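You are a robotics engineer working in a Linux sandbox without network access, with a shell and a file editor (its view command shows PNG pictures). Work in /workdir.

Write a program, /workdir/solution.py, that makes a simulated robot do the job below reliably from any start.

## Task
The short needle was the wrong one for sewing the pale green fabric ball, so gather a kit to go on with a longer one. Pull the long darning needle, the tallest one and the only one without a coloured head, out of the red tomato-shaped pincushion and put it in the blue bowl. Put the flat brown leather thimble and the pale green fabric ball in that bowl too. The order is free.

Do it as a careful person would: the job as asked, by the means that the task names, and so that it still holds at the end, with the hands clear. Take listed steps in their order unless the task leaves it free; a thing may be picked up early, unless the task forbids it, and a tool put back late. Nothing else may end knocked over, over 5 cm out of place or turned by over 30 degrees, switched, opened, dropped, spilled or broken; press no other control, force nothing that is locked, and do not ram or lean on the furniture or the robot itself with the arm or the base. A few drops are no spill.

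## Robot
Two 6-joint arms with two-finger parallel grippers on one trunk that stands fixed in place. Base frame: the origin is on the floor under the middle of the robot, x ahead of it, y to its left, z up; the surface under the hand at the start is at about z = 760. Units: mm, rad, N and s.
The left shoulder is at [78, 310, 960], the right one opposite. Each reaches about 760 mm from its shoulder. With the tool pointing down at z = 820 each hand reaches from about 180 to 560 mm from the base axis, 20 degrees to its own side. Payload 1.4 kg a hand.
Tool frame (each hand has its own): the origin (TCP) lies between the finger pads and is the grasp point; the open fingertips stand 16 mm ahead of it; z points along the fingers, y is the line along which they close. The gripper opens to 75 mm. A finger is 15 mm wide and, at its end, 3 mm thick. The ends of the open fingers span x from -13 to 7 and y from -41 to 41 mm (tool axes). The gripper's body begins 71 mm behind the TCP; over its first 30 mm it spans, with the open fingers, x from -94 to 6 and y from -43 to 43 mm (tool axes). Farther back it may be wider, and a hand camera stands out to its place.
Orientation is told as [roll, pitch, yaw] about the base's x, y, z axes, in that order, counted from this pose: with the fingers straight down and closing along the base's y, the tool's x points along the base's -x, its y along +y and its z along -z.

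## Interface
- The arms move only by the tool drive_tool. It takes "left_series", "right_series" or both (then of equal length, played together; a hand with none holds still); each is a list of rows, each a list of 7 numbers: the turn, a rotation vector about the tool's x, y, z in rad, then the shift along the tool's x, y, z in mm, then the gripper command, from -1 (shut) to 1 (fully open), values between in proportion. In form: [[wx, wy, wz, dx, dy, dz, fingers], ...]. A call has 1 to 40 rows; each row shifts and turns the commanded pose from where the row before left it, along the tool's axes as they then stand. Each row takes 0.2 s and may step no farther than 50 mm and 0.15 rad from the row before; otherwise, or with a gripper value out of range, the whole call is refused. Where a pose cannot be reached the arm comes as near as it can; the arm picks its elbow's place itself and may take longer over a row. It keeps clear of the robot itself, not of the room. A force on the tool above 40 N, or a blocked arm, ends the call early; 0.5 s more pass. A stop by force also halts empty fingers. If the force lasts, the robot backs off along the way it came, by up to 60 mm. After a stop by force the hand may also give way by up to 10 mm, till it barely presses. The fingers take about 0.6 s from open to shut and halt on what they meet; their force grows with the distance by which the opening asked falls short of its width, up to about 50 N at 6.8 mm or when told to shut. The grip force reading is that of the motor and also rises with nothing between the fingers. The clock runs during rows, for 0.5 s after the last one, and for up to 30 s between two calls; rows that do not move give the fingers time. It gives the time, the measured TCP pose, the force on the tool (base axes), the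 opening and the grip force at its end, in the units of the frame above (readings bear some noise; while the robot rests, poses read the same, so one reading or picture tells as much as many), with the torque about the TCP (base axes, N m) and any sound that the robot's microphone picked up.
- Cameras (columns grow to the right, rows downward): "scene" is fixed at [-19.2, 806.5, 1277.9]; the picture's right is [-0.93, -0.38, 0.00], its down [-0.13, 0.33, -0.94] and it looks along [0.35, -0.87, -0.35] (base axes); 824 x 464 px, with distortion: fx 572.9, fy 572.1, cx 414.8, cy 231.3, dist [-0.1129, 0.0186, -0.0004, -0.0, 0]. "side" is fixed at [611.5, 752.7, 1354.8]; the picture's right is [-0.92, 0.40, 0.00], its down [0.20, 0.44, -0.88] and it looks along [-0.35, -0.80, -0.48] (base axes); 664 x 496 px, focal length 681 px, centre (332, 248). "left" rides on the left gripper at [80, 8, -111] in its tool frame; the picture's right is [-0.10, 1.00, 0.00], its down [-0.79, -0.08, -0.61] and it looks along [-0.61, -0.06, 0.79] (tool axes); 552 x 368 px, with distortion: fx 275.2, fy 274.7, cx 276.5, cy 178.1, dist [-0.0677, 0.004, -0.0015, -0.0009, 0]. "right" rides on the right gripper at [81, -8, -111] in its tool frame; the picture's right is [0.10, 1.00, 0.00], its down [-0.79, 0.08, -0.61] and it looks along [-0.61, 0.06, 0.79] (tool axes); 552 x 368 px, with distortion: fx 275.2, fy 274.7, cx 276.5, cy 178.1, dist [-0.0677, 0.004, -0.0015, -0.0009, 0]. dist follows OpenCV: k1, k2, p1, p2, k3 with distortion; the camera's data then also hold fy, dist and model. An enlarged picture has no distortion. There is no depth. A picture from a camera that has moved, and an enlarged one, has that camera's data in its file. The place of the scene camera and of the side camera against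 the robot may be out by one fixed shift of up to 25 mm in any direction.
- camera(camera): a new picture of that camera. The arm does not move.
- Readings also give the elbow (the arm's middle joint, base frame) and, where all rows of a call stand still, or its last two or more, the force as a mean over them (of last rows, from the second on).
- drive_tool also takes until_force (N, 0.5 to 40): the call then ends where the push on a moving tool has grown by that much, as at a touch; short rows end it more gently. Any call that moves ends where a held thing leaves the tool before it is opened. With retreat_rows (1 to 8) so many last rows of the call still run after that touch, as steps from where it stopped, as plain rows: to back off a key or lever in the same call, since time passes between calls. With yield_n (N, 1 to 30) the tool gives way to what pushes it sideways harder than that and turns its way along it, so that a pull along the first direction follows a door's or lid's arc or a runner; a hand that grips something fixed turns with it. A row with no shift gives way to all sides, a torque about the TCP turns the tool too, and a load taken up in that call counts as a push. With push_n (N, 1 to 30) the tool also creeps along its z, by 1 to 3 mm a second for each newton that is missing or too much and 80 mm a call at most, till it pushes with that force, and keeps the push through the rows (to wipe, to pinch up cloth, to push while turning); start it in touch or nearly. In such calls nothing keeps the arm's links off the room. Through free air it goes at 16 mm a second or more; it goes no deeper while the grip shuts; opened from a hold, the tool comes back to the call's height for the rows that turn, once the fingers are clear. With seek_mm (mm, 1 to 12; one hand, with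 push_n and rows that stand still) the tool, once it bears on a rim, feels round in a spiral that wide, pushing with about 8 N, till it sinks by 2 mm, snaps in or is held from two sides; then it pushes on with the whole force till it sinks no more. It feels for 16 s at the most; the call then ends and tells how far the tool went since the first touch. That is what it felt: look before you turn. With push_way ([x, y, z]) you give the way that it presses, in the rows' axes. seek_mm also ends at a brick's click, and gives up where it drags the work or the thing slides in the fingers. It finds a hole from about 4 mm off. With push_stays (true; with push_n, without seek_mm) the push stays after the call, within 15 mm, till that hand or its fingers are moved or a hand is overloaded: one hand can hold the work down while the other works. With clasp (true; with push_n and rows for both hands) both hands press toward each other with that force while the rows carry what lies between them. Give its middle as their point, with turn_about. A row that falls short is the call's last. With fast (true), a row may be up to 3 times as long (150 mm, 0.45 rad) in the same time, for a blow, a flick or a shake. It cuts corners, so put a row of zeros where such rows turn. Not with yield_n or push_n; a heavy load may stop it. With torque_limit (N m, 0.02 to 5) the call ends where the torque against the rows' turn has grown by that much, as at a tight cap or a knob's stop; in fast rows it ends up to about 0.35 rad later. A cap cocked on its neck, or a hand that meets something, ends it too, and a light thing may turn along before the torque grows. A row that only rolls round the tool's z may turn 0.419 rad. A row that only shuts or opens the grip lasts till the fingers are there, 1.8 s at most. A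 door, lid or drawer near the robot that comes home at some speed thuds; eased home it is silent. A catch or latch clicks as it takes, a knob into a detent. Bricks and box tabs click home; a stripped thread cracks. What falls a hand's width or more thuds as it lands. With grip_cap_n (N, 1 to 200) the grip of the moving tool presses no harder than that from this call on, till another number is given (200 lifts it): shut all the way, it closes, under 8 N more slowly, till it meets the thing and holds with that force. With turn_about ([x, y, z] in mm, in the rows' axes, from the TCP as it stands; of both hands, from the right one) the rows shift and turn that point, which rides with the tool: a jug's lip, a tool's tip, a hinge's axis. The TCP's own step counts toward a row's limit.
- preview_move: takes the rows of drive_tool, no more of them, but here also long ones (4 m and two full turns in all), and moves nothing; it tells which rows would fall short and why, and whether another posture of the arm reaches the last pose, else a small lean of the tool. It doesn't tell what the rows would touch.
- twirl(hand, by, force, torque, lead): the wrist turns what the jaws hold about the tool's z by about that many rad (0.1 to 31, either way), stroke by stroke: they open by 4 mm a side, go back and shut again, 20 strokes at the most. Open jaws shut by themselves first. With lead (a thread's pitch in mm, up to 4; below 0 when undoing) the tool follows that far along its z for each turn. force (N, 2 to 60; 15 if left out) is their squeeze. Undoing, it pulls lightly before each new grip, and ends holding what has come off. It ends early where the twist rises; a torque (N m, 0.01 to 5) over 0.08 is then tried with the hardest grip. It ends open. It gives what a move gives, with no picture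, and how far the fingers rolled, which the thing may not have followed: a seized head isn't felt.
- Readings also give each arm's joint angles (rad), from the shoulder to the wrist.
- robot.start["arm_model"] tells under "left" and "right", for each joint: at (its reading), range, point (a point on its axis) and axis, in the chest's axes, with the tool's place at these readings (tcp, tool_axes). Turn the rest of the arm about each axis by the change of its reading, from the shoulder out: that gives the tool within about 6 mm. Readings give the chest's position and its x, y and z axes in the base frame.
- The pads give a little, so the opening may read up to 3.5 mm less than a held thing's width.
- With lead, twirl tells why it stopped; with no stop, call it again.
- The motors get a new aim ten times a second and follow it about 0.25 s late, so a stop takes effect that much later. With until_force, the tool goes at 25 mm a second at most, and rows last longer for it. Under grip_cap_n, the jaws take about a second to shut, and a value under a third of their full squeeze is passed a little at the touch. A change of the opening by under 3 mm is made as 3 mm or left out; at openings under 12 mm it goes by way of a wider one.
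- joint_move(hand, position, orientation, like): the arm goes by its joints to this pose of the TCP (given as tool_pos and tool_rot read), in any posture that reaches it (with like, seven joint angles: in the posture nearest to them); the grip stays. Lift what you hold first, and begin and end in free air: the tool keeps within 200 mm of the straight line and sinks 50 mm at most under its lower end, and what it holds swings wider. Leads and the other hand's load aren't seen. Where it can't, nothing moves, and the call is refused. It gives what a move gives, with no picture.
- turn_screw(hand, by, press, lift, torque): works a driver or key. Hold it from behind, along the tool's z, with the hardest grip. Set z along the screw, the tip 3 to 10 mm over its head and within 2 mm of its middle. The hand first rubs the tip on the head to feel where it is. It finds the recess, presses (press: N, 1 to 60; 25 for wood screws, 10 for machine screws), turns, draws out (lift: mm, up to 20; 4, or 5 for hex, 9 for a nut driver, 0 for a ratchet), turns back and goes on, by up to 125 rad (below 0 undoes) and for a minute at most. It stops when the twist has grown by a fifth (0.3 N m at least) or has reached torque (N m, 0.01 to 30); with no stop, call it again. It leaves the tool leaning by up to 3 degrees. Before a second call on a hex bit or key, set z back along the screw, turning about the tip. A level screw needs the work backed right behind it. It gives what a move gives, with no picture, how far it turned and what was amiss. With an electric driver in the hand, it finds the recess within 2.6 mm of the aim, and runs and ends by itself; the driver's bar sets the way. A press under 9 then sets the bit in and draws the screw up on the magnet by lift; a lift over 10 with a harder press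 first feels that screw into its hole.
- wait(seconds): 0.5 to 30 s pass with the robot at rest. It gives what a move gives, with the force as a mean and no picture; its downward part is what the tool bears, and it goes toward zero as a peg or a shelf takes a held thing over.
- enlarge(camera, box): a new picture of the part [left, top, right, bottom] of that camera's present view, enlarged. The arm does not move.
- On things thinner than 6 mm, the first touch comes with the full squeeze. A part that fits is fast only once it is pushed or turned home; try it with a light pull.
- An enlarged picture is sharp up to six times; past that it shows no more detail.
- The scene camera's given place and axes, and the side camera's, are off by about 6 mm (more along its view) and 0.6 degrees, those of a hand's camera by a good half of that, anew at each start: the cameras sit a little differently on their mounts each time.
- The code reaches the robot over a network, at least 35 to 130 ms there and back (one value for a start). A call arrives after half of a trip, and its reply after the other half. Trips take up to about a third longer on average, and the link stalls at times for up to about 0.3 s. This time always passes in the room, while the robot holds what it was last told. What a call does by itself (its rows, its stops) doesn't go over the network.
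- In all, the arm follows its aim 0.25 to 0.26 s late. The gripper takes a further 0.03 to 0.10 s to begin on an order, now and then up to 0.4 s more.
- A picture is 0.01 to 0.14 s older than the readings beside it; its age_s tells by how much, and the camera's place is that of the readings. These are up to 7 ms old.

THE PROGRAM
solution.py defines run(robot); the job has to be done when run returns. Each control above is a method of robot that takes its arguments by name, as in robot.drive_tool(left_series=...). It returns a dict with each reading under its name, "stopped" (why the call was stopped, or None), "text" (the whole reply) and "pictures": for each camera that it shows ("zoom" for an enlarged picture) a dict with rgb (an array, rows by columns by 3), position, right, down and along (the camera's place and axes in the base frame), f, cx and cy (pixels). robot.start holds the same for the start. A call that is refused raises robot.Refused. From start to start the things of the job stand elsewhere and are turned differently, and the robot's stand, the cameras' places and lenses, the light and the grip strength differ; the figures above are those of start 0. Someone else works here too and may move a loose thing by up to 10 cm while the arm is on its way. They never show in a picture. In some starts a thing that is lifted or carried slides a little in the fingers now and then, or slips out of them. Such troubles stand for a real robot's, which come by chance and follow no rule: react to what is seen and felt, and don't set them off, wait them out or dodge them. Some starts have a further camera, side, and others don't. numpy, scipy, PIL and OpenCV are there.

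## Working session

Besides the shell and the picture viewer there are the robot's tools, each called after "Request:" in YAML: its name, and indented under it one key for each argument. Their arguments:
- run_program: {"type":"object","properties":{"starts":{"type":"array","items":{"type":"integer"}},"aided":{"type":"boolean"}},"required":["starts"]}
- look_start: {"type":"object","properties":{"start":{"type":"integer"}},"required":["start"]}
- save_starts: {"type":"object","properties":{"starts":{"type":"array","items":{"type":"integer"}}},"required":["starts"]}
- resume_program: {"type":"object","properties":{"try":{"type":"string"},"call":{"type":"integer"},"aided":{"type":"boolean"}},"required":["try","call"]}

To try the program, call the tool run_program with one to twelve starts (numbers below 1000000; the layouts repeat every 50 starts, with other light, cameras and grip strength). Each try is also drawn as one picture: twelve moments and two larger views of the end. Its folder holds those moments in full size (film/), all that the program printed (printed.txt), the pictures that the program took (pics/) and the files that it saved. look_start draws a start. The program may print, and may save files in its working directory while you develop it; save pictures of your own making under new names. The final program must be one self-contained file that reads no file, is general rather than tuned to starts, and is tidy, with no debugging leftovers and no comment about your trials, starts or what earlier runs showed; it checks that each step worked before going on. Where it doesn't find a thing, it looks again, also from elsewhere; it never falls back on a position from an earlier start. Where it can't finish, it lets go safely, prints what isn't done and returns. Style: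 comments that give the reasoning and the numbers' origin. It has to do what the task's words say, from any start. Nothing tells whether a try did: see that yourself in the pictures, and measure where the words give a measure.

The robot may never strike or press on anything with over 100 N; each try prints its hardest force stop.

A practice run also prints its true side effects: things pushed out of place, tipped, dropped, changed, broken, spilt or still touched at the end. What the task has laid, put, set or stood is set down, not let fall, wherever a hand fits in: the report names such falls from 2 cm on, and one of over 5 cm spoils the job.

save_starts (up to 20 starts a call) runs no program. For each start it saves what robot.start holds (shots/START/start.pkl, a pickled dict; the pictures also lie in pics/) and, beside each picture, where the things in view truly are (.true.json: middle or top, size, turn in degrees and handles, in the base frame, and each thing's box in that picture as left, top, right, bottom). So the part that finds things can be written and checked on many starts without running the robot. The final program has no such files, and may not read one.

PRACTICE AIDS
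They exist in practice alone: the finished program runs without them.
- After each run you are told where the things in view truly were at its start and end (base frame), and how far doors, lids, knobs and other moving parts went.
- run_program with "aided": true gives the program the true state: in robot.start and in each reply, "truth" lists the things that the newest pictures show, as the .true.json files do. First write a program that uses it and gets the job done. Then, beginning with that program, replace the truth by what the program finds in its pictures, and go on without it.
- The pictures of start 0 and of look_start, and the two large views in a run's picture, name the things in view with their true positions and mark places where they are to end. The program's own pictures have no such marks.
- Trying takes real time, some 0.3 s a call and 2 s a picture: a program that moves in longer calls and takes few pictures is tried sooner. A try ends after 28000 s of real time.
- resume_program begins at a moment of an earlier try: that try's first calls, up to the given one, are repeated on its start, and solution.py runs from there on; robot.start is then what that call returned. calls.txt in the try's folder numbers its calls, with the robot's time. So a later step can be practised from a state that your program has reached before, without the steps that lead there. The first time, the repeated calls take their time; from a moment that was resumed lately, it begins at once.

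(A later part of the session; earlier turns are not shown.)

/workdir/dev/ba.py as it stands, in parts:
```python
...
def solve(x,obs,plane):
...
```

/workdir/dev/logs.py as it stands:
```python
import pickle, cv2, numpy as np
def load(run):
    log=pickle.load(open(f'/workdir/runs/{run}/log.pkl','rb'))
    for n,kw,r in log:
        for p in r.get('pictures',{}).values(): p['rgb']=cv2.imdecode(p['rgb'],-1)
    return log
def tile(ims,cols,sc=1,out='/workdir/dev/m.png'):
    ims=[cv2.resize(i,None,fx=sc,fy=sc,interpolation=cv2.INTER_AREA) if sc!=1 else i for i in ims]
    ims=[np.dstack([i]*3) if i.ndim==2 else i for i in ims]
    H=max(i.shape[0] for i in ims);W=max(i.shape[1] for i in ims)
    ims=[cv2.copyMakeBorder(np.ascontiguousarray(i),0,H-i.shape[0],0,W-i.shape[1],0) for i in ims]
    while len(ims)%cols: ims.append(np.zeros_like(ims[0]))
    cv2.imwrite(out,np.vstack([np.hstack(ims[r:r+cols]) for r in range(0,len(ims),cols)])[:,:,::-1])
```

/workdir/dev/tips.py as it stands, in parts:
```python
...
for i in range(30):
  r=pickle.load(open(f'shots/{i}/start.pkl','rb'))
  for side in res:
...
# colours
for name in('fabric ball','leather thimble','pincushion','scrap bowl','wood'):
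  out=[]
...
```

View /workdir/dev/m.png

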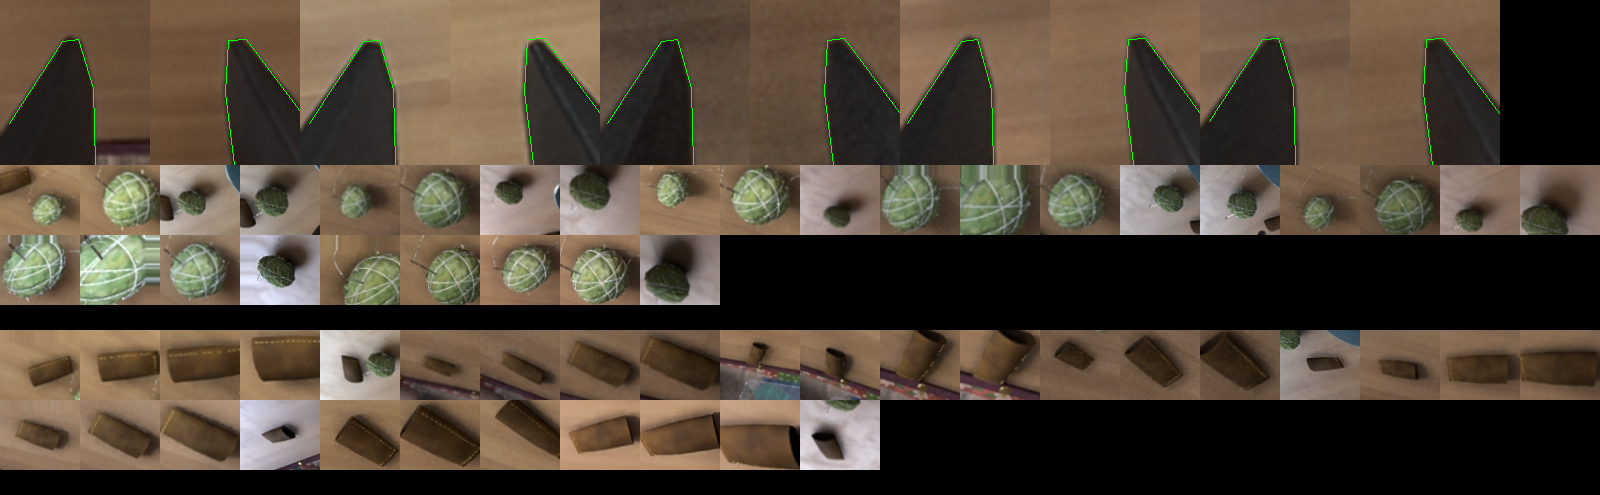

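```bash
cd /workdir; mkdir -p src; cat > src/a_head.py <<'E'
"""Put the darning needle, the leather thimble and the fabric ball into the blue bowl.

The arms' readings are degrees off and the cameras sit loosely, so each hand first
calibrates itself from its own pictures, and every thing is measured again from close by
just before the hand goes for it. All lengths are in mm, in the base frame unless told.
"""
from itertools import combinations, product

import cv2
import numpy as np
from scipy.ndimage import map_coordinates
from scipy.optimize import least_squares, minimize
from scipy.spatial.transform import Rotation

UP = np.array([0.0, 0.0, 1.0])
TABLE = 760.0                   # height of the table, from the robot's description
CLOTH = TABLE + 5               # top of the quilt and its mat, where nearly all texture is
WORK_AREA = (190, 720), (-480, 480)     # x and y range of the table that the hands can serve

# Measured sizes of the things.
BOWL_RADIUS, BOWL_DEPTH, BOWL_FLOOR = 61.0, 43.0, 5.0
BALL_RADIUS = 15.5
CUSHION_RADIUS, CUSHION_HEIGHT = 33.0, 44.0
THIMBLE_LENGTH, THIMBLE_WIDTH, THIMBLE_HEIGHT = 46.0, 25.0, 12.0
NEEDLE_LENGTH = 60.0

# A finger is a wedge. Its end lies 16 ahead of the TCP and is 11 wide; the edge on the
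# camera's side runs straight back, the other one flares out by 0.85 per mm.
TIP_Z, TIP_X, FLARE = 16.0, 5.5, 0.85
FULL_OPENING = 75.0


class Trouble(Exception):
    """A step did not work; the message says which."""


# ------------------------------------------------------------------------------ geometry

def unit(v):
    return v / np.linalg.norm(v, axis=-1, keepdims=True)


def turn(rotation_vector):
    return Rotation.from_rotvec(rotation_vector).as_matrix()


def turn_between(start, end):
    """Rotation vector, in base axes, that takes one attitude to another."""
    return Rotation.from_matrix(end @ start.T).as_rotvec()


def from_angles(roll_pitch_yaw):
    """Tool axes (as columns) for an orientation told the robot's way."""
    return Rotation.from_euler("xyz", roll_pitch_yaw).as_matrix() @ np.diag([-1.0, 1.0, -1.0])


def attitude(heading, tilt, roll=0.0):
    """Tool axes facing `heading`, the fingers swung forward from plumb by `tilt` (degrees)."""
    return from_angles(np.radians([roll, -tilt, heading]))


def compass(heading):
    return np.array([np.cos(np.radians(heading)), np.sin(np.radians(heading)), 0.0])


def bearing(v):
    return np.degrees(np.arctan2(v[1], v[0]))


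def apart(a, b):
    """Horizontal distance."""
    return np.linalg.norm((np.asarray(a) - b)[..., :2], axis=-1)


def at_height(point, z):
    return np.array([point[0], point[1], z])


def finger_points(opening, side, backs=(0, 12, 24, 36, 48, 60, 75)):
    """Points on the edges of one finger in the tool frame, `backs` mm behind its end."""
    points = []
    for back in backs:
        thickness = np.interp(back, [0, 25, 75], [3, 7, 27])
        for x in np.linspace(TIP_X, -TIP_X - FLARE * back, 3):
            points += [(x, side * (opening / 2 + t), TIP_Z - back) for t in (0, thickness)]
    return np.array(points)

E
cat > src/b_view.py <<'E'

# ------------------------------------------------------------------------------ pictures

class View:
    """A hand camera's picture, with the arm's best knowledge of where the camera was."""

    def __init__(self, picture, arm):
        self.rgb = np.ascontiguousarray(picture["rgb"])
        f = picture["f"]
        self.matrix = np.array([[f, 0, picture["cx"]],
                                [0, picture.get("fy", f), picture["cy"]], [0, 0, 1]])
        self.distortion = np.array(picture.get("dist", np.zeros(5)), float)
        self.tcp, self.tool, self.opening = arm.p, arm.R, arm.width
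        self.eye = arm.p + arm.R @ arm.camera_place
        self.axes = arm.R @ arm.camera_axes

    def shift(self, rotation, offset):
        """Correct the hand's pose by a turn about the TCP and an offset."""
        self.eye = self.tcp + rotation @ (self.eye - self.tcp) + offset
        self.tcp = self.tcp + offset
        self.axes, self.tool = rotation @ self.axes, rotation @ self.tool

    def pixels(self, points):
        points = np.asarray(points, float)
        local = (points - self.eye) @ self.axes
        x, y = np.moveaxis(local[..., :2] / np.maximum(local[..., 2:], 1.0), -1, 0)
        k1, k2, p1, p2, _ = self.distortion
        r2 = np.minimum(x * x + y * y, 3.0)     # the lens model holds only in the picture
        gain = 1 + k1 * r2 + k2 * r2 * r2
        bent = np.stack([x * gain + 2 * p1 * x * y + p2 * (r2 + 2 * x * x),
                         y * gain + 2 * p2 * x * y + p1 * (r2 + 2 * y * y)], axis=-1)
        return bent * self.matrix.diagonal()[:2] + self.matrix[:2, 2]

    def rays(self, pixels):
        pixels = np.asarray(pixels, float).reshape(-1, 1, 2)
        flat = cv2.undistortPoints(pixels, self.matrix, self.distortion)[:, 0]
        return unit(np.column_stack([flat, np.ones(len(flat))])) @ self.axes.T

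    def on_plane(self, pixels, z):
        """Where the pixels' rays meet the level z; rays that never do end far away."""
        rays = self.rays(pixels)
        return self.eye + rays * ((z - self.eye[2]) / np.minimum(rays[:, 2:], -1e-3))

    def scale(self, point):
        """Pixels per mm at a point."""
        return self.matrix[0, 0] / max((point - self.eye) @ self.axes[:, 2], 1.0)

    def free(self, margin=1.5):
        """Mask of the pixels that the hand itself doesn't cover."""
        mask = np.ones(self.rgb.shape[:2], np.uint8)
        body = np.array(list(product((8, -94), (-70, 70), (-56, -95))))
        for part in (finger_points(self.opening, 1, (0, 25)), finger_points(self.opening, -1, (0, 25)),
                     finger_points(self.opening, 1, (25, 75)), finger_points(self.opening, -1, (25, 75)),
                     body):
            outline = cv2.convexHull(self.pixels(self.tcp + part @ self.tool.T).astype(np.int32))
            cv2.fillConvexPoly(mask, outline, 0)
            cv2.polylines(mask, [outline], True, 0, int(2 * margin * self.scale(self.tcp)) + 1)
        return mask

    def log_colours(self):
        """Logarithms of red, green and blue: their differences don't depend on brightness."""
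        return cv2.split(np.log(cv2.GaussianBlur(self.rgb.astype(np.float32), (0, 0), 0.8) + 6))


def sample(image, pixels):
    return map_coordinates(image, [pixels[..., 1], pixels[..., 0]], order=1, cval=0.0)


def find_camera_offset(views):
    """How far the camera sits from its assumed place (tool axes), from the open fingertips.

    The outline of each fingertip is slid over the pictures till it has dark inside and
    bright outside; the camera is then put where it would see the tips there.
    """
    view = views[0]
    brightness = [np.log(v.rgb.max(axis=2) + 10.0) for v in views]
    shifts = np.mgrid[-18:18:0.5, -18:18:0.5].reshape(2, -1).T
    tips, seen = [], []
    for side in (-1, 1):
        # The open tips' inner faces are 38 from the middle (41 outside, 3 thick).
        corners = np.array([(-TIP_X - 24 * FLARE, 38, TIP_Z - 24), (-TIP_X, 38, TIP_Z),
                            (TIP_X, 38, TIP_Z), (TIP_X, 41, TIP_Z), (TIP_X, 44.5, TIP_Z - 24)])
        corners = view.tcp + (corners * [1, side, 1]) @ view.tool.T
        outline = view.pixels(corners)
        inside, outside = [], []
        for a, b in zip(outline, outline[1:]):
            edge = np.linspace(a, b, max(2, int(np.linalg.norm(b - a))))
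            outward = 1.2 * side * unit(b - a)[::-1] * [1, -1]
            inside += list(edge - outward)
            outside += list(edge + outward)
        contrast = sum(np.clip(sample(image, outside + shifts[:, None])
                               - sample(image, inside + shifts[:, None]), -0.2, 0.6).mean(axis=1)
                       for image in brightness)
        tips.append(corners[2])
        seen.append(outline[2] + shifts[contrast.argmax()])
    fit = least_squares(lambda d: (view.pixels(tips - view.tool @ d) - seen).ravel(), np.zeros(3))
    # The mount is off by a few mm; more than that, or tips that disagree, is a false match.
    return fit.x if np.abs(fit.fun).max() < 1.5 and np.linalg.norm(fit.x) < 14 else None


def matched_rays(views):
    """Features seen in two views: the views' numbers and the two rays, for all pairs."""
    sift = cv2.SIFT_create(1200, contrastThreshold=0.015)
    features = []
    for view in views:
        grey = cv2.createCLAHE(2.0, (4, 4)).apply(cv2.cvtColor(view.rgb, cv2.COLOR_RGB2GRAY))
        spots, looks = sift.detectAndCompute(grey, view.free(margin=4))
        features.append((view.rays([s.pt for s in spots]), looks) if len(spots) > 10 else None)
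    rows = [np.empty((0, 8))]
    for a, b in combinations([i for i, f in enumerate(features) if f], 2):
        pairs = cv2.BFMatcher().knnMatch(features[a][1], features[b][1], k=2)
        rows += [np.r_[a, b, features[a][0][m.queryIdx], features[b][0][m.trainIdx]]
                 for m, runner_up in pairs if m.distance < 0.75 * runner_up.distance]
    rows = np.vstack(rows)
    return rows[:, 0].astype(int), rows[:, 1].astype(int), rows[:, 2:5], rows[:, 5:]


def adjust_views(views, doubt_degrees, doubt_height):
    """Move the views till matched rays meet, and meet on the cloth where they are near it.

    The readings' error is nearly the same in neighbouring poses: one common turn and height
    offset, and per view only the joints' play (about 0.25 degrees and 1 mm). Returns the
    common part, or None, with the views untouched, where too few features agree.
    """
    a, b, ray_a, ray_b = matched_rays(views)
    tcps = np.array([v.tcp for v in views])
    arms = np.array([v.eye - v.tcp for v in views])
    spread = np.r_[[np.radians(doubt_degrees)] * 3, doubt_height,
                   ([np.radians(0.25)] * 3 + [1.0] * 3) * len(views)]

    def corrections(x):
        own = x[4:].reshape(-1, 6)
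        return turn(own[:, :3]) @ turn(x[:3]), own[:, 3:] + x[3] * UP

    def misses(x):
        """Per match: how far the rays pass each other (pixels), and where (mm over the cloth)."""
        rotations, offsets = corrections(x)
        eyes = tcps + offsets + np.einsum("nij,nj->ni", rotations, arms)
        u = np.einsum("nij,nj->ni", rotations[a], ray_a)
        v = np.einsum("nij,nj->ni", rotations[b], ray_b)
        base, normal = eyes[b] - eyes[a], np.cross(u, v)
        along = (np.cross(base, v) * normal).sum(1) / np.maximum((normal ** 2).sum(1), 1e-9)
        gap = (unit(np.cross(base, u)) * v).sum(1) * views[0].matrix[0, 0]
        return gap, eyes[a, 2] + along * u[:, 2] - CLOTH

    def refine(x, gap_scale, height_scale):
        """One Gauss-Newton step, with weights that ignore what is far beyond the scales."""
        residual = np.concatenate(misses(x))
        jacobian = np.column_stack([(np.concatenate(misses(x + step)) - residual) / step.sum()
                                    for step in np.diag(spread * 1e-3)])
        scales = np.repeat([gap_scale, height_scale], len(a))
        weights = 1 / (scales * (1 + (residual / scales) ** 2)) ** 2
        return x - np.linalg.solve(jacobian.T * weights @ jacobian + np.diag(spread ** -2),
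                                   jacobian.T @ (weights * residual) + x / spread ** 2)

    if len(a) < 40:
        return None
    x = np.zeros(len(spread))
    for gap_scale in (20, 10, 5, 3, 2, 1, 1):
        x = refine(x, gap_scale, 1e9)
    gap, height = misses(x)
    levels = np.arange(-25.0, 26.0)
    x[3] -= levels[(np.abs(height[np.abs(gap) < 1.5] - levels[:, None]) < 5).sum(1).argmax()]
    for height_scale in (8, 6, 4, 3, 3, 3):
        x = refine(x, 0.7, height_scale)
    gap, height = misses(x)
    agree = (np.abs(gap) < 1) & (np.abs(height) < 4)
    if min(np.sum(agree & ((a == i) | (b == i))) for i in range(len(views))) < 15 \
            or np.linalg.norm(x[:3]) > np.radians(10):
        return None
    for view, rotation, offset in zip(views, *corrections(x)):
        view.shift(rotation, offset)
    return turn(x[:3]), x[3]

E
cat > dev/t_adj.py <<'E'
import sys,time; sys.path.insert(0,'dev')
from logs import *
import glob
for f in sorted(glob.glob('src/[abc]_*.py')): exec(open(f).read())
np.set_printoptions(suppress=True,precision=1,linewidth=200)
class FA:
    def __init__(s,start,side):
        s.side=side;s.skew=np.eye(3);s.lift=0;s.read(start);c=start['pictures'][side]
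        s.camera_place=s.R.T@(c['position']-s.p); s.camera_axes=s.R.T@Rotation.from_matrix(np.array([c['right'],c['down'],c['along']]).T).as_matrix()
    def read(s,r): s.p=np.array(r[s.side+'_tool_pos'])+s.lift*UP;s.R=s.skew@from_angles(r[s.side+'_tool_rot']);s.width=r[s.side+'_grip_width']
def views(log,arm):
    out=[];arm.read(log[0][2]);out.append(View(log[0][2]['pictures'][arm.side],arm))
    for n,k,r in log[1:]:
        if arm.side+'_tool_pos' in r: arm.read(r)
        if k.get('camera')==arm.side: out.append(View(list(r['pictures'].values())[0],arm))
    return out
def truth(log):
    th={}
    for n,k,r in log:
        for t in r.get('truth',[]): th[t['name']]=t
    return th
def calibrated(log,side,verbose=False):
    arm=FA(log[0][2],side);V=views(log,arm);off=find_camera_offset(V[:3]);arm.camera_place=arm.camera_place+off
    V=views(log,arm);t=time.time();res=adjust_views(V[:3],4,8)
    if verbose: print(side,'off',off,'adj',res and (np.degrees(Rotation.from_matrix(res[0]).as_rotvec()),round(res[1],1)),round(time.time()-t,1),end=' | ')
    if res: arm.skew,arm.lift=res
    return arm,views(log,arm)
if __name__=='__main__':
  for s in (1,4,5,9,12,18,21,24):
    log=load(f'006_start{s}')
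    for side in('right','left'):
        print(s,end=' ');arm,V=calibrated(log,side,True)
        res=adjust_views(V[3:6],1,4); print('near',res and (np.degrees(Rotation.from_matrix(res[0]).as_rotvec()),round(res[1],1)))
E
python3 dev/t_adj.py
```

```text
1 right off [ 0.3 -0.2 -0.7] adj None 0.2 | near None
1 left off [-5.7 -0.6  5.2] adj None 0.2 | near (array([ 1.9, -0.4, -0.4]), np.float64(-1.3))
4 right off [-1.   0.9 -1.1] adj (array([ 0.3, -1.2,  0.1]), np.float64(2.6)) 0.2 | near (array([-0.2,  1.2, -0.8]), np.float64(-0.7))
4 left off [-5.3  1.1  1.3] adj None 0.2 | near (array([ 0.9, -1.1,  0.3]), np.float64(-0.6))
5 right off [-0.5 -3.8  0.1] adj None 0.2 | near None
5 left off [2.9 2.2 2.4] adj None 0.2 | near (array([ 1. ,  2.4, -0.2]), np.float64(-0.5))
9 right off [ 3.4 -1.2 -1.4] adj (array([ 2.5, -0.7, -3.3]), np.float64(2.5)) 0.2 | near (array([0.3, 0.2, 0.3]), np.float64(1.1))
9 left off [ 5.7 -2.5 -5. ] adj (array([-1.7,  2.4,  3.6]), np.float64(-3.1)) 0.2 | near (array([-0. , -0.1, -1.1]), np.float64(0.5))
12 right off [-2.3  1.9  3.9] adj None 0.2 | near None
12 left off [-0.7  0.3  2.7] adj None 0.2 | near (array([2.1, 2.2, 0.7]), np.float64(-2.5))
18 right off [ 3.   1.4 -3.6] adj (array([ 0.2, -0. , -1.4]), np.float64(5.0)) 0.2 | near None
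18 left off [-0.7 -1.4  2. ] adj (array([-0.2,  0.4,  1.2]), np.float64(-2.7)) 0.2 | near (array([ 0.2,  0. , -0.4]), np.float64(1.2))
21 right off [-5.  -0.1  5.2] adj (array([-6.2, -0. ,  3.5]), np.float64(7.1)) 0.2 | near None
21 left off [-1.1  0.4  0.6] adj None 0.2 | near (array([-1.7, -1.2,  0.1]), np.float64(-2.2))
24 right off [ 3.5 -0.9  6.6] adj (array([-0. , -0.6, -3.2]), np.float64(1.4)) 0.2 | near None
24 left off [-1.  -1.  -0.2] adj None 0.2 | near (array([ 2.3, -0.4,  0.1]), np.float64(-0.0))
```

```bash
cd /workdir; cat > dev/t2.py <<'E'
exec(open('dev/t_adj.py').read().split("if __name__")[0])
from collections import Counter
def mr(views,up,ct,ratio):
    sift = cv2.SIFT_create(2500, contrastThreshold=ct)
    features = []
    for view in views:
        grey = cv2.createCLAHE(2.0, (4, 4)).apply(cv2.cvtColor(view.rgb, cv2.COLOR_RGB2GRAY))
        grey=cv2.resize(grey,None,fx=up,fy=up,interpolation=cv2.INTER_CUBIC)
        spots, looks = sift.detectAndCompute(grey, cv2.resize(view.free(margin=4),None,fx=up,fy=up))
        features.append((view.rays([(np.array(s.pt)+.5)/up-.5 for s in spots]), np.sqrt(looks/looks.sum(1,keepdims=True))))
    out={}
    for a, b in combinations(range(len(views)), 2):
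        pairs = cv2.BFMatcher().knnMatch(features[a][1], features[b][1], k=2)
        m=[m for m,r in pairs if m.distance<ratio*r.distance]
        u=features[a][0][[x.queryIdx for x in m]]@views[a].axes;v=features[b][0][[x.trainIdx for x in m]]@views[b].axes
        E,inl=cv2.findEssentialMat(u[:,:2]/u[:,2:],v[:,:2]/v[:,2:],np.eye(3),cv2.RANSAC,.999,1/275) if len(m)>6 else (0,np.zeros(1))
        out[a,b]=(len(m),int(inl.sum()))
    return list(out.values())
for s in (1,5,12,24):
    log=load(f'006_start{s}')
    for side in('right','left'):
        V=views(log,FA(log[0][2],side))
        print(s,side,mr(V[:3],1,0.015,.8),mr(V[:3],2,0.015,.8))
E
python3 dev/t2.py
```

```text
1 right [(75, 37), (65, 29), (141, 108)] [(77, 42), (74, 42), (176, 126)]
1 left [(30, 8), (25, 9), (148, 120)] [(24, 13), (39, 27), (160, 125)]
5 right [(100, 64), (71, 32), (122, 95)] [(134, 94), (80, 51), (197, 163)]
5 left [(43, 14), (45, 17), (140, 106)] [(38, 15), (40, 16), (162, 121)]
12 right [(89, 40), (43, 20), (95, 70)] [(71, 53), (52, 27), (126, 104)]
12 left [(24, 9), (33, 13), (91, 71)] [(25, 9), (24, 9), (96, 59)]
24 right [(251, 207), (158, 135), (211, 187)] [(375, 315), (233, 210), (300, 256)]
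24 left [(64, 46), (33, 15), (78, 52)] [(71, 51), (32, 12), (81, 45)]
```

```bash
cd /workdir; python3 - <<'E'
s=open('src/b_view.py').read()
s=s.replace("""        features.append((view.rays([s.pt for s in spots]), looks) if len(spots) > 10 else None)
""","""        features.append((view.rays([s.pt for s in spots]), np.sqrt(looks)) if len(spots) > 10 else None)
""").replace("0.75 * runner_up","0.8 * runner_up").replace("SIFT_create(1200","SIFT_create(2000")
s=s.replace("np.sqrt(looks))","np.sqrt(looks / looks.sum(axis=1, keepdims=True)))\n                       ")
open('src/b_view.py','w').write(s)
E
cat > src/c_find.py <<'E'

# ------------------------------------------------------------------------------ finding things

class Sighting:
    """Where a thing was seen: its middle, how clearly, and the way it lies if it is long."""

    def __init__(self, place, score, heading=0.0, whole=True):
        self.place, self.score, self.heading, self.whole = place, score, heading, whole


class Patch:
    """A region of a picture that stands out in some colour measure."""

    def __init__(self, view, contour, measure, free):
        self.view = view
        self.fill = cv2.contourArea(contour) / cv2.contourArea(cv2.convexHull(contour))
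        self.outline = contour[:, 0].astype(float)
        along = np.roll(self.outline, -3, axis=0) - np.roll(self.outline, 3, axis=0)
        outward = unit(along[:, ::-1] * [1, -1] + 1e-9) * np.sign(cv2.contourArea(contour, True))
        self.inner, self.outer = self.outline - 2 * outward, self.outline + 2.5 * outward
        self.true_edge = sample(free, self.outer) > 0.9     # not cut by hand or picture's edge
        self.step = sample(measure, self.inner) - sample(measure, self.outer)
        self.body = self.outline + np.array([0.2, 0.5, 0.8])[:, None, None] \
            * (self.outline.mean(axis=0) - self.outline)

    def inside(self, image):
        return np.median(sample(image, self.body))

    def sharpness(self):
        """The step in the measure that most of the outline shows."""
        return np.mean(np.minimum(self.step[self.true_edge], 1.5 * np.median(self.step[self.true_edge])))

    def as_round(self, z):
        """Middle on the level z and the two half widths, were this a round thing."""
        rays = self.view.rays(cv2.convexHull(self.outline.astype(np.float32))[:, 0])
        facing = Rotation.align_vectors([UP], [unit(rays.mean(axis=0))])[0]
        local = facing.apply(rays)
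        moments = cv2.moments((1000 * local[:, :2] / local[:, 2:]).astype(np.float32))
        ray = facing.inv().apply([moments["m10"], moments["m01"], 1000 * moments["m00"]])
        offset = ray * (z - self.view.eye[2]) / min(ray[2], -1e-3)
        second = np.array([[moments["mu20"], moments["mu11"]], [moments["mu11"], moments["mu02"]]])
        half_widths = 2e-3 * np.sqrt(np.linalg.eigvalsh(second / moments["m00"]))
        return self.view.eye + offset, half_widths * np.linalg.norm(offset)


def in_work_area(place):
    return all(low < value < high for value, (low, high) in zip(place, WORK_AREA))


def patches(view, measure, levels, z, radius):
    """Regions of about that radius at height z, cut from the measure at each level in turn.

    No one threshold suits all lights, so all are tried and the shapes decide.
    """
    free = view.free()
    for level in levels:
        mask = cv2.morphologyEx((measure > level) * free, cv2.MORPH_OPEN, np.ones((3, 3)))
        for contour in cv2.findContours(mask, cv2.RETR_LIST, cv2.CHAIN_APPROX_NONE)[0]:
            area = cv2.contourArea(contour, True)       # holes come with the other sign
            if area > -40:
                continue
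            place = view.on_plane(contour[:, 0].mean(axis=0), z)[0]
            if in_work_area(place) and 0.35 < np.sqrt(-area / np.pi) / view.scale(place) / radius < 1.9:
                patch = Patch(view, contour, measure, free.astype(np.float32))
                if patch.true_edge.mean() > 0.3:
                    yield patch


def likeness(value, wanted, tolerance):
    return np.exp(-0.5 * ((value - wanted) / tolerance) ** 2)


def find_ball(view, ground=TABLE):
    """Round, of the ball's size, and greener than both the wood and the bowl."""
    red, green, blue = view.log_colours()
    measure = np.minimum(green - red + 0.1, green - blue - 0.05)
    measure = cv2.morphologyEx(measure, cv2.MORPH_CLOSE, np.ones((3, 3)))   # over its white threads
    for patch in patches(view, measure, np.arange(-0.12, 0.3, 0.03), ground + BALL_RADIUS, BALL_RADIUS):
        place, (narrow, wide) = patch.as_round(ground + BALL_RADIUS)
        score = (likeness(narrow, BALL_RADIUS - 0.5, 2.2) * likeness(wide, BALL_RADIUS + 0.5, 2.2)
                 * likeness(patch.fill, 1, 0.12) * min(patch.sharpness() / 0.15, 1.2))
        yield Sighting(place, score, whole=patch.true_edge.mean() > 0.9)


def find_cushion(view, ground=TABLE):
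    """Round, of the pincushion's size, and of a deeper red than anything on the quilt."""
    red, green, _ = view.log_colours()
    z = ground + CUSHION_HEIGHT / 2
    for patch in patches(view, red - green, np.arange(0.6, 1.4, 0.1), z, CUSHION_RADIUS):
        place, (narrow, wide) = patch.as_round(z)
        score = (likeness(narrow, CUSHION_RADIUS - 4, 5) * likeness(wide, CUSHION_RADIUS, 4)
                 * likeness(patch.fill, 1, 0.2) * min(patch.sharpness() / 0.5, 1.2))
        yield Sighting(place, score, whole=patch.true_edge.mean() > 0.9)


def find_thimble(view, ground=TABLE):
    """A sharp-edged brown oblong of the thimble's size; it has least blue against the wood."""
    red, green, blue = view.log_colours()
    z = ground + THIMBLE_HEIGHT / 2
    for patch in patches(view, -blue, -np.arange(2.4, 4.9, 0.1), z, 18):
        if patch.inside(red - blue) < 0.25 or not 0.05 < patch.inside(red - green) < 0.6:
            continue
        outline = view.on_plane(patch.outline, z)[:, :2].astype(np.float32)
        moments = cv2.moments(outline)
        place = np.array([moments["m10"] / moments["m00"], moments["m01"] / moments["m00"], z])
        _, sides, angle = cv2.minAreaRect(outline)
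        heading = angle if sides[0] > sides[1] else angle + 90
        # Seen aslant, its thickness smears the outline along the line of sight.
        sight = place - view.eye
        smear = 0.5 * THIMBLE_HEIGHT * sight / sight[2]
        length = max(sides) - abs(smear @ compass(heading))
        width = min(sides) - 0.5 * abs(smear @ compass(heading + 90))
        score = (likeness(length, THIMBLE_LENGTH - 1, 5) * likeness(width, THIMBLE_WIDTH - 1, 3.5)
                 * likeness(min(moments["m00"] / np.prod(sides), 0.85), 0.85, 0.08)
                 * min(patch.sharpness() / 0.5, 1.2))
        yield Sighting(place, score, heading, whole=patch.true_edge.mean() > 0.9)


def find_bowl(view, ground=TABLE):
    """A blue region whose far side is a circle of the rim's size; gives the rim's middle.

    On the near side the outer wall shows below the rim, so that side is left out.
    """
    red, _, blue = view.log_colours()
    z = ground + BOWL_DEPTH
    for patch in patches(view, blue - red, np.arange(-0.25, 0.6, 0.07), z, BOWL_RADIUS):
        if patch.inside(blue - red) < 0.1:
            continue
        edge = view.on_plane(patch.outline, z)[:, :2]
        outward = unit(view.on_plane(patch.outer, z)[:, :2] - edge + 1e-9)
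        rim = patch.true_edge & (outward @ unit(edge.mean(axis=0) - view.eye[:2]) > -0.3)
        if rim.sum() < 20:
            continue
        fit = least_squares(
            lambda c: np.r_[np.linalg.norm(edge[rim] - c[:2], axis=1) - c[2], c[2] - BOWL_RADIUS],
            np.r_[np.median(edge[rim] - BOWL_RADIUS * outward[rim], axis=0), BOWL_RADIUS], loss="cauchy")
        on_circle = np.abs(np.linalg.norm(edge - fit.x[:2], axis=1) - fit.x[2]) < 2.5
        spokes = edge[on_circle & patch.true_edge] - fit.x[:2]
        arc = 10 * len(set(np.degrees(np.arctan2(spokes[:, 1], spokes[:, 0])) // 10))
        score = (likeness(fit.x[2], BOWL_RADIUS, 7) * min(arc / 240, 1) ** 2
                 * on_circle[rim].mean() * min(patch.sharpness() / 0.3, 1.2))
        yield Sighting(np.r_[fit.x[:2], z], score, whole=arc >= 170)


FINDERS = {"ball": find_ball, "pincushion": find_cushion, "thimble": find_thimble, "bowl": find_bowl}

E
cat > dev/t_det.py <<'E'
exec(open('dev/t_adj.py').read().split("if __name__")[0])
names={'ball':'fabric ball','pincushion':'pincushion','thimble':'leather thimble','bowl':'scrap bowl'}
sets=[]
for i in range(30):
    r=pickle.load(open(f'shots/{i}/start.pkl','rb'));import json
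    th={t['name']:t for t in json.load(open(f'shots/{i}/pics/000_right.true.json'))['things']}
    for side in('right','left'): sets.append((f's{i}{side[0]}',View(r['pictures'][side],FA(r,side)),th))
for run in sys.argv[1:]:
    run=run.split('/')[-1];log=load(run);th=truth(log)
    for side in('right','left'):
        for j,v in enumerate(views(log,FA(log[0][2],side))[1:]): sets.append((f'{run[4:]}{side[0]}{j}',v,th))
bad=[];stat={k:[] for k in names};t0=time.time()
for tag,v,th in sets:
    th['pincushion']={'centre':np.array(th['fabric ball']['centre'])+[140,280,7]}
    fr=v.free()
    for k,n in names.items():
        C=np.array(th[n]['centre']);u=v.pixels(C);rad={'ball':17,'pincushion':33,'thimble':22,'bowl':55}[k]*v.scale(C)
        ring=u+rad*np.array([[np.cos(a),np.sin(a)] for a in np.arange(0,6.28,.4)]); vis=(sample(fr.astype(float),ring)>.9).mean()
        S=sorted(FINDERS[k](v),key=lambda s:-s.score); tol=25+0.1*np.linalg.norm(C-v.eye)
        good=[s for s in S if apart(s.place,C)<tol]; false=[s for s in S if apart(s.place,C)>=tol]
        g=good[0].score if good else 0; f=false[0].score if false else 0
        stat[k].append((vis,g,f))
        if (vis>.95 and g<.3) or f>.3:
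            p=false[0].place if f>.3 else C
            im=cv2.getRectSubPix(v.rgb,(130,100),tuple(map(float,v.pixels(p))));cv2.putText(im,f'{k[:4]} {g:.2f} F{f:.2f}',(1,10),0,.35,(255,255,0));cv2.putText(im,tag,(1,96),0,.35,(255,255,0));bad.append(im)
for k,a in stat.items():
    a=np.array(a);m=a[:,0]>.95;print(k,m.sum(),'true pct',np.percentile(a[m,1],[0,5,10,25,50]).round(2).tolist(),'false',np.percentile(a[:,2],[90,99,100]).round(2).tolist())
print(len(bad),(time.time()-t0)/len(sets));tile(bad[:48],12)
E
python3 dev/t_det.py runs/006*
```

```text
ball 61 true pct [0.07, 0.43, 0.55, 0.8, 1.07] false [0.14, 0.43, 0.9]
pincushion 72 true pct [0.0, 0.03, 0.07, 0.43, 0.77] false [0.0, 0.2, 0.56]
thimble 62 true pct [0.0, 0.0, 0.02, 0.16, 0.42] false [0.02, 0.21, 0.49]
bowl 34 true pct [0.34, 0.37, 0.51, 1.01, 1.13] false [0.14, 0.25, 0.29]
48 0.10853050916622846
```

View /workdir/dev/m.png

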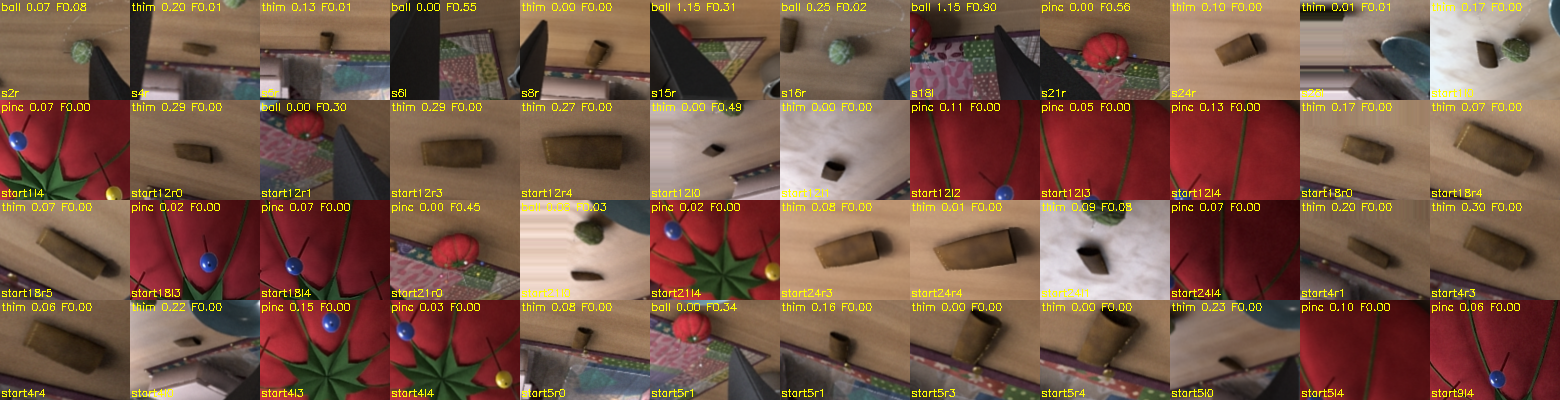

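```bash
cd /workdir; cat > dev/t3.py <<'E'
exec(open('dev/t_adj.py').read().split("if __name__")[0])
np.set_printoptions(precision=2)
ims=[]
for s in (1,4,5,9,12,18,21,24):
    log=load(f'006_start{s}');th=truth(log)
    arm=FA(log[0][2],'right');V=views(log,arm);arm.camera_place=arm.camera_place+find_camera_offset(V[:3]);V=views(log,arm)
    res=adjust_views(V[:3]+V[4:5],4,8) or adjust_views(V[1:3],4,8)
    if res: arm.skew,arm.lift=res
    V=views(log,arm)
    for j in (1,4,5):
        view=V[j];red, green, blue = view.log_colours();z=766;C=np.array(th['leather thimble']['centre']);best=None
        for patch in patches(view, -blue, -np.arange(2.4, 4.9, 0.1), z, 18):
            o=view.on_plane(patch.outline, z)[:, :2].astype(np.float32)
            if apart(o.mean(0),C[:2])>25 or not 600<cv2.contourArea(o)<1800: continue
            if best is None or patch.sharpness()>best[0].sharpness(): best=(patch,o)
        if not best: continue
        patch,o=best;c,sides,angle=cv2.minAreaRect(o);heading = angle if sides[0] > sides[1] else angle + 90
        m=cv2.moments(o);S=np.array([[m['mu20'],m['mu11']],[m['mu11'],m['mu02']]])/m['m00'];w,E=np.linalg.eigh(S);h2=bearing(E[:,1])
        sight=C-view.eye;sm=sight/sight[2]
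        d=lambda h:(h-th['leather thimble']['yaw']+90)%180-90
        print(s,j,bool(res),'err',np.array([m['m10'],m['m01']])/m['m00']-C[:2],'box',np.array(sorted(sides)),'mom',np.sqrt(12*w),'smear',abs(np.array([sm@compass(h2+90),sm@compass(h2)])),'rect %.2f sharp %.2f dh %.0f %.0f'%(m['m00']/np.prod(sides),patch.sharpness(),d(heading),d(h2)),np.array([patch.inside(red-green),patch.inside(red-blue)]))
    b=max(find_ball(V[6]),key=lambda s:s.score);w=max(find_bowl(V[3]),key=lambda s:s.score)
    print('   ball',b.place-th['fabric ball']['centre'],round(b.score,2),'bowl',w.place-th['scrap bowl']['centre'],round(w.score,2))
E
python3 dev/t3.py
```

```text
1 1 True err [-0.51  2.89] box [25.66 50.64] mom [23.11 47.16] smear [0.62 0.21] rect 0.85 sharp 0.76 dh 1 4 [0.29 0.78]
1 4 True err [-2.62  1.53] box [26.3  51.77] mom [23.73 48.46] smear [0.62 0.19] rect 0.86 sharp 0.68 dh 2 4 [0.29 0.77]
1 5 True err [-2.83 -0.14] box [26.83 52.48] mom [24.46 49.42] smear [0.84 0.27] rect 0.87 sharp 0.73 dh 3 6 [0.29 0.8 ]
   ball [-3.77  1.24  0.5 ] 0.9 bowl [-7.74  1.46 21.  ] 1.19
4 1 True err [3.07 5.39] box [28.52 56.87] mom [24.55 50.23] smear [0.97 0.22] rect 0.78 sharp 0.66 dh -3 0 [0.29 0.73]
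4 4 True err [1.33 8.46] box [27.45 55.91] mom [23.87 50.4 ] smear [0.6  0.23] rect 0.81 sharp 0.62 dh -2 2 [0.28 0.71]
4 5 True err [2.23 9.57] box [30.28 60.38] mom [26.   53.36] smear [0.81 0.32] rect 0.78 sharp 0.57 dh -1 1 [0.29 0.72]
   ball [2.29 3.6  0.5 ] 0.72 bowl [ 3.85  3.48 21.  ] 1.14
5 1 True err [-9.87 -2.63] box [21.7 46. ] mom [17.94 42.55] smear [0.23 1.12] rect 0.73 sharp 0.80 dh 10 6 [0.29 0.74]
5 4 True err [-5.26  6.06] box [25.9 51.6] mom [18.55 47.29] smear [0.23 0.77] rect 0.51 sharp 0.45 dh 12 7 [0.3  0.74]
5 5 True err [-5.34  5.53] box [29.77 62.4 ] mom [21.08 52.21] smear [0.08 1.04] rect 0.36 sharp 0.54 dh 29 20 [0.28 0.7 ]
   ball [ 0.79 -1.81  0.5 ] 0.93 bowl [ 5.29  0.58 21.  ] 1.19
9 1 True err [-2.65 -5.52] box [26.5  47.18] mom [23.46 44.63] smear [0.52 0.65] rect 0.86 sharp 0.90 dh 1 1 [0.29 0.73]
9 4 True err [-0.47 -2.65] box [26.25 46.96] mom [23.75 44.06] smear [0.48 0.54] rect 0.87 sharp 0.73 dh 1 1 [0.29 0.73]
9 5 True err [-1.67 -3.17] box [28.31 47.42] mom [25.26 44.64] smear [0.65 0.73] rect 0.86 sharp 0.72 dh -1 1 [0.29 0.74]
   ball [ 2.4  -1.03  0.5 ] 0.66 bowl [ 4.16  0.75 21.  ] 1.17
12 1 True err [16.95  8.33] box [29.9 62.4] mom [25.8  56.75] smear [0.78 0.42] rect 0.81 sharp 0.73 dh 3 1 [0.29 0.68]
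12 4 True err [6.53 4.09] box [28.17 60.09] mom [25.53 55.38] smear [0.65 0.09] rect 0.86 sharp 0.63 dh 2 2 [0.3  0.73]
12 5 True err [5.96 5.72] box [30.11 57.2 ] mom [26.51 51.24] smear [0.88 0.1 ] rect 0.81 sharp 0.63 dh -1 2 [0.3  0.72]
   ball [5.49 7.97 0.5 ] 0.48 bowl [ 7.6  12.27 21.  ] 0.53
18 1 True err [-1.16  6.34] box [26.96 57.97] mom [23.85 51.46] smear [0.61 0.21] rect 0.81 sharp 0.71 dh 1 2 [0.25 0.6 ]
18 4 True err [-1.07  8.08] box [28.04 56.69] mom [24.71 51.63] smear [0.62 0.28] rect 0.82 sharp 0.67 dh 2 1 [0.26 0.61]
18 5 True err [-1.21  9.13] box [29.52 61.15] mom [26.12 53.54] smear [0.84 0.39] rect 0.79 sharp 0.64 dh -2 0 [0.25 0.61]
   ball [0.94 1.28 0.5 ] 0.4 bowl [ 1.62  5.3  21.  ] 1.12
21 1 True err [17.62 -5.48] box [29.64 49.5 ] mom [25.81 45.28] smear [0.72 0.13] rect 0.82 sharp 0.90 dh 5 11 [0.31 0.81]
21 4 True err [ 7.52 -7.35] box [30.98 48.43] mom [27.65 45.47] smear [0.6  0.26] rect 0.85 sharp 0.77 dh 3 4 [0.31 0.83]
21 5 True err [ 5.12 -5.22] box [33.17 49.17] mom [29.64 46.22] smear [0.81 0.32] rect 0.85 sharp 0.71 dh 2 6 [0.32 0.86]
   ball [3.32 5.02 0.5 ] 0.72 bowl [-5.27  9.19 21.  ] 1.16
24 4 True err [-4.68  5.68] box [26.45 58.81] mom [23.44 54.59] smear [0.68 0.2 ] rect 0.85 sharp 0.76 dh -2 -5 [0.31 0.69]
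24 5 True err [-5.7   6.13] box [28.32 62.77] mom [24.34 56.01] smear [0.97 0.28] rect 0.79 sharp 0.72 dh -3 -5 [0.31 0.68]
   ball [ 0.3 -2.   0.5] 0.79 bowl [ 1.82 -2.43 21.  ] 0.45
```

```bash
cd /workdir; python3 - <<'E'
s=open('src/c_find.py').read()
s=s.replace('''        self.body = self.outline + np.array([0.2, 0.5, 0.8])[:, None, None] \\
            * (self.outline.mean(axis=0) - self.outline)
''','''        spokes = self.outline - self.outline.mean(axis=0)
        self.body = self.outline - np.array([0.2, 0.5, 0.8])[:, None, None] * spokes
        ring = self.outline + np.array([0.5, 1.0])[:, None, None] * spokes
        self.ring = ring[sample(free, ring) > 0.9]
''')
s=s.replace('''    def sharpness(self):''','''    def plain_ground(self, hue):
        """1 where most of the surroundings have one hue, as the table has; less on patchwork."""
        around = sample(hue, self.ring) if len(self.ring) else np.zeros(1)
        return 0.35 + 0.65 * likeness(np.median(np.abs(around - np.median(around))), 0, 0.05)

    def sharpness(self):''')
s=s.replace('''        score = (likeness(narrow, BALL_RADIUS - 0.5, 2.2) * likeness(wide, BALL_RADIUS + 0.5, 2.2)
                 * likeness(patch.fill, 1, 0.12) * min(patch.sharpness() / 0.15, 1.2))''','''        score = (likeness(narrow, BALL_RADIUS - 0.7, 2.5) * likeness(wide, BALL_RADIUS + 0.5, 2.5)
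                 * likeness(patch.fill, 0.97, 0.12) * min(patch.sharpness() / 0.12, 1.2)
                 * patch.plain_ground(red - green))''')
s=s.replace("np.minimum(green - red + 0.1, green - blue - 0.05)","np.minimum(green - red + 0.1, green - blue + 0.02)")
a=s.index("    for patch in patches(view, -blue"); b=s.index("        yield Sighting(place, score, heading")
s=s[:a]+'''    measure = -blue - 3 * np.maximum(blue - green, 0)     # the quilt's dark hem is purplish
    for patch in patches(view, measure, -np.arange(2.4, 4.9, 0.1), z, 18):
        if patch.inside(red - blue) < 0.2 or not 0.05 < patch.inside(red - green) < 0.55:
            continue
        outline = view.on_plane(patch.outline, z)[:, :2].astype(np.float32)
        moments = cv2.moments(outline)
        place = np.array([moments["m10"] / moments["m00"], moments["m01"] / moments["m00"], z])
        variances, directions = np.linalg.eigh(second_moments(moments))
        width, length = np.sqrt(12 * variances)         # sides of the like rectangle
        heading = bearing(directions[:, 1])
        # Its shadow and, seen aslant, its thickness add some mm to the outline.
        score = (likeness(length, THIMBLE_LENGTH + 1, 6.5) * likeness(width, THIMBLE_WIDTH - 1, 4)
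                 * likeness(patch.fill, 0.97, 0.1) * min(patch.sharpness() / 0.6, 1.2)
                 * patch.plain_ground(red - green))
'''+s[b:]
s=s.replace('''        second = np.array([[moments["mu20"], moments["mu11"]], [moments["mu11"], moments["mu02"]]])
        half_widths = 2e-3 * np.sqrt(np.linalg.eigvalsh(second / moments["m00"]))
''','''        half_widths = 2e-3 * np.sqrt(np.linalg.eigvalsh(second_moments(moments)))
''')
s=s.replace('''def in_work_area''','''def second_moments(moments):
    return np.array([[moments["mu20"], moments["mu11"]], [moments["mu11"], moments["mu02"]]]) / moments["m00"]


def in_work_area''')
s=s.replace('''    for patch in patches(view, red - green, np.arange(0.6, 1.4, 0.1), z, CUSHION_RADIUS):''','''    measure = cv2.morphologyEx(red - green, cv2.MORPH_CLOSE, np.ones((5, 5)))    # over its seams
    for patch in patches(view, measure, np.arange(0.6, 1.4, 0.1), z, CUSHION_RADIUS):''')
s=s.replace("likeness(narrow, CUSHION_RADIUS - 4, 5) * likeness(wide, CUSHION_RADIUS, 4)","likeness(narrow, CUSHION_RADIUS - 4, 5) * likeness(wide, CUSHION_RADIUS + 1, 5)")
open('src/c_find.py','w').write(s)
s=open('dev/t_det.py').read()
s=s.replace("for tag,v,th in sets:\n","for tag,v,th in sets:\n    if v.matrix[0,0]>300: continue\n").replace("tol=25+0.1*","tol=25+0.15*")
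open('dev/t_det.py','w').write(s)
E
python3 dev/t_det.py runs/006*
```

```text
ball 61 true pct [0.16, 0.57, 0.7, 0.96, 1.12] false [0.21, 0.4, 0.54]
pincushion 59 true pct [0.37, 0.41, 0.6, 0.75, 0.88] false [0.0, 0.0, 0.0]
thimble 62 true pct [0.04, 0.28, 0.44, 0.74, 0.94] false [0.22, 0.5, 0.61]
bowl 34 true pct [0.34, 0.37, 0.51, 1.01, 1.13] false [0.15, 0.26, 0.29]
18 0.10206418771010178
```

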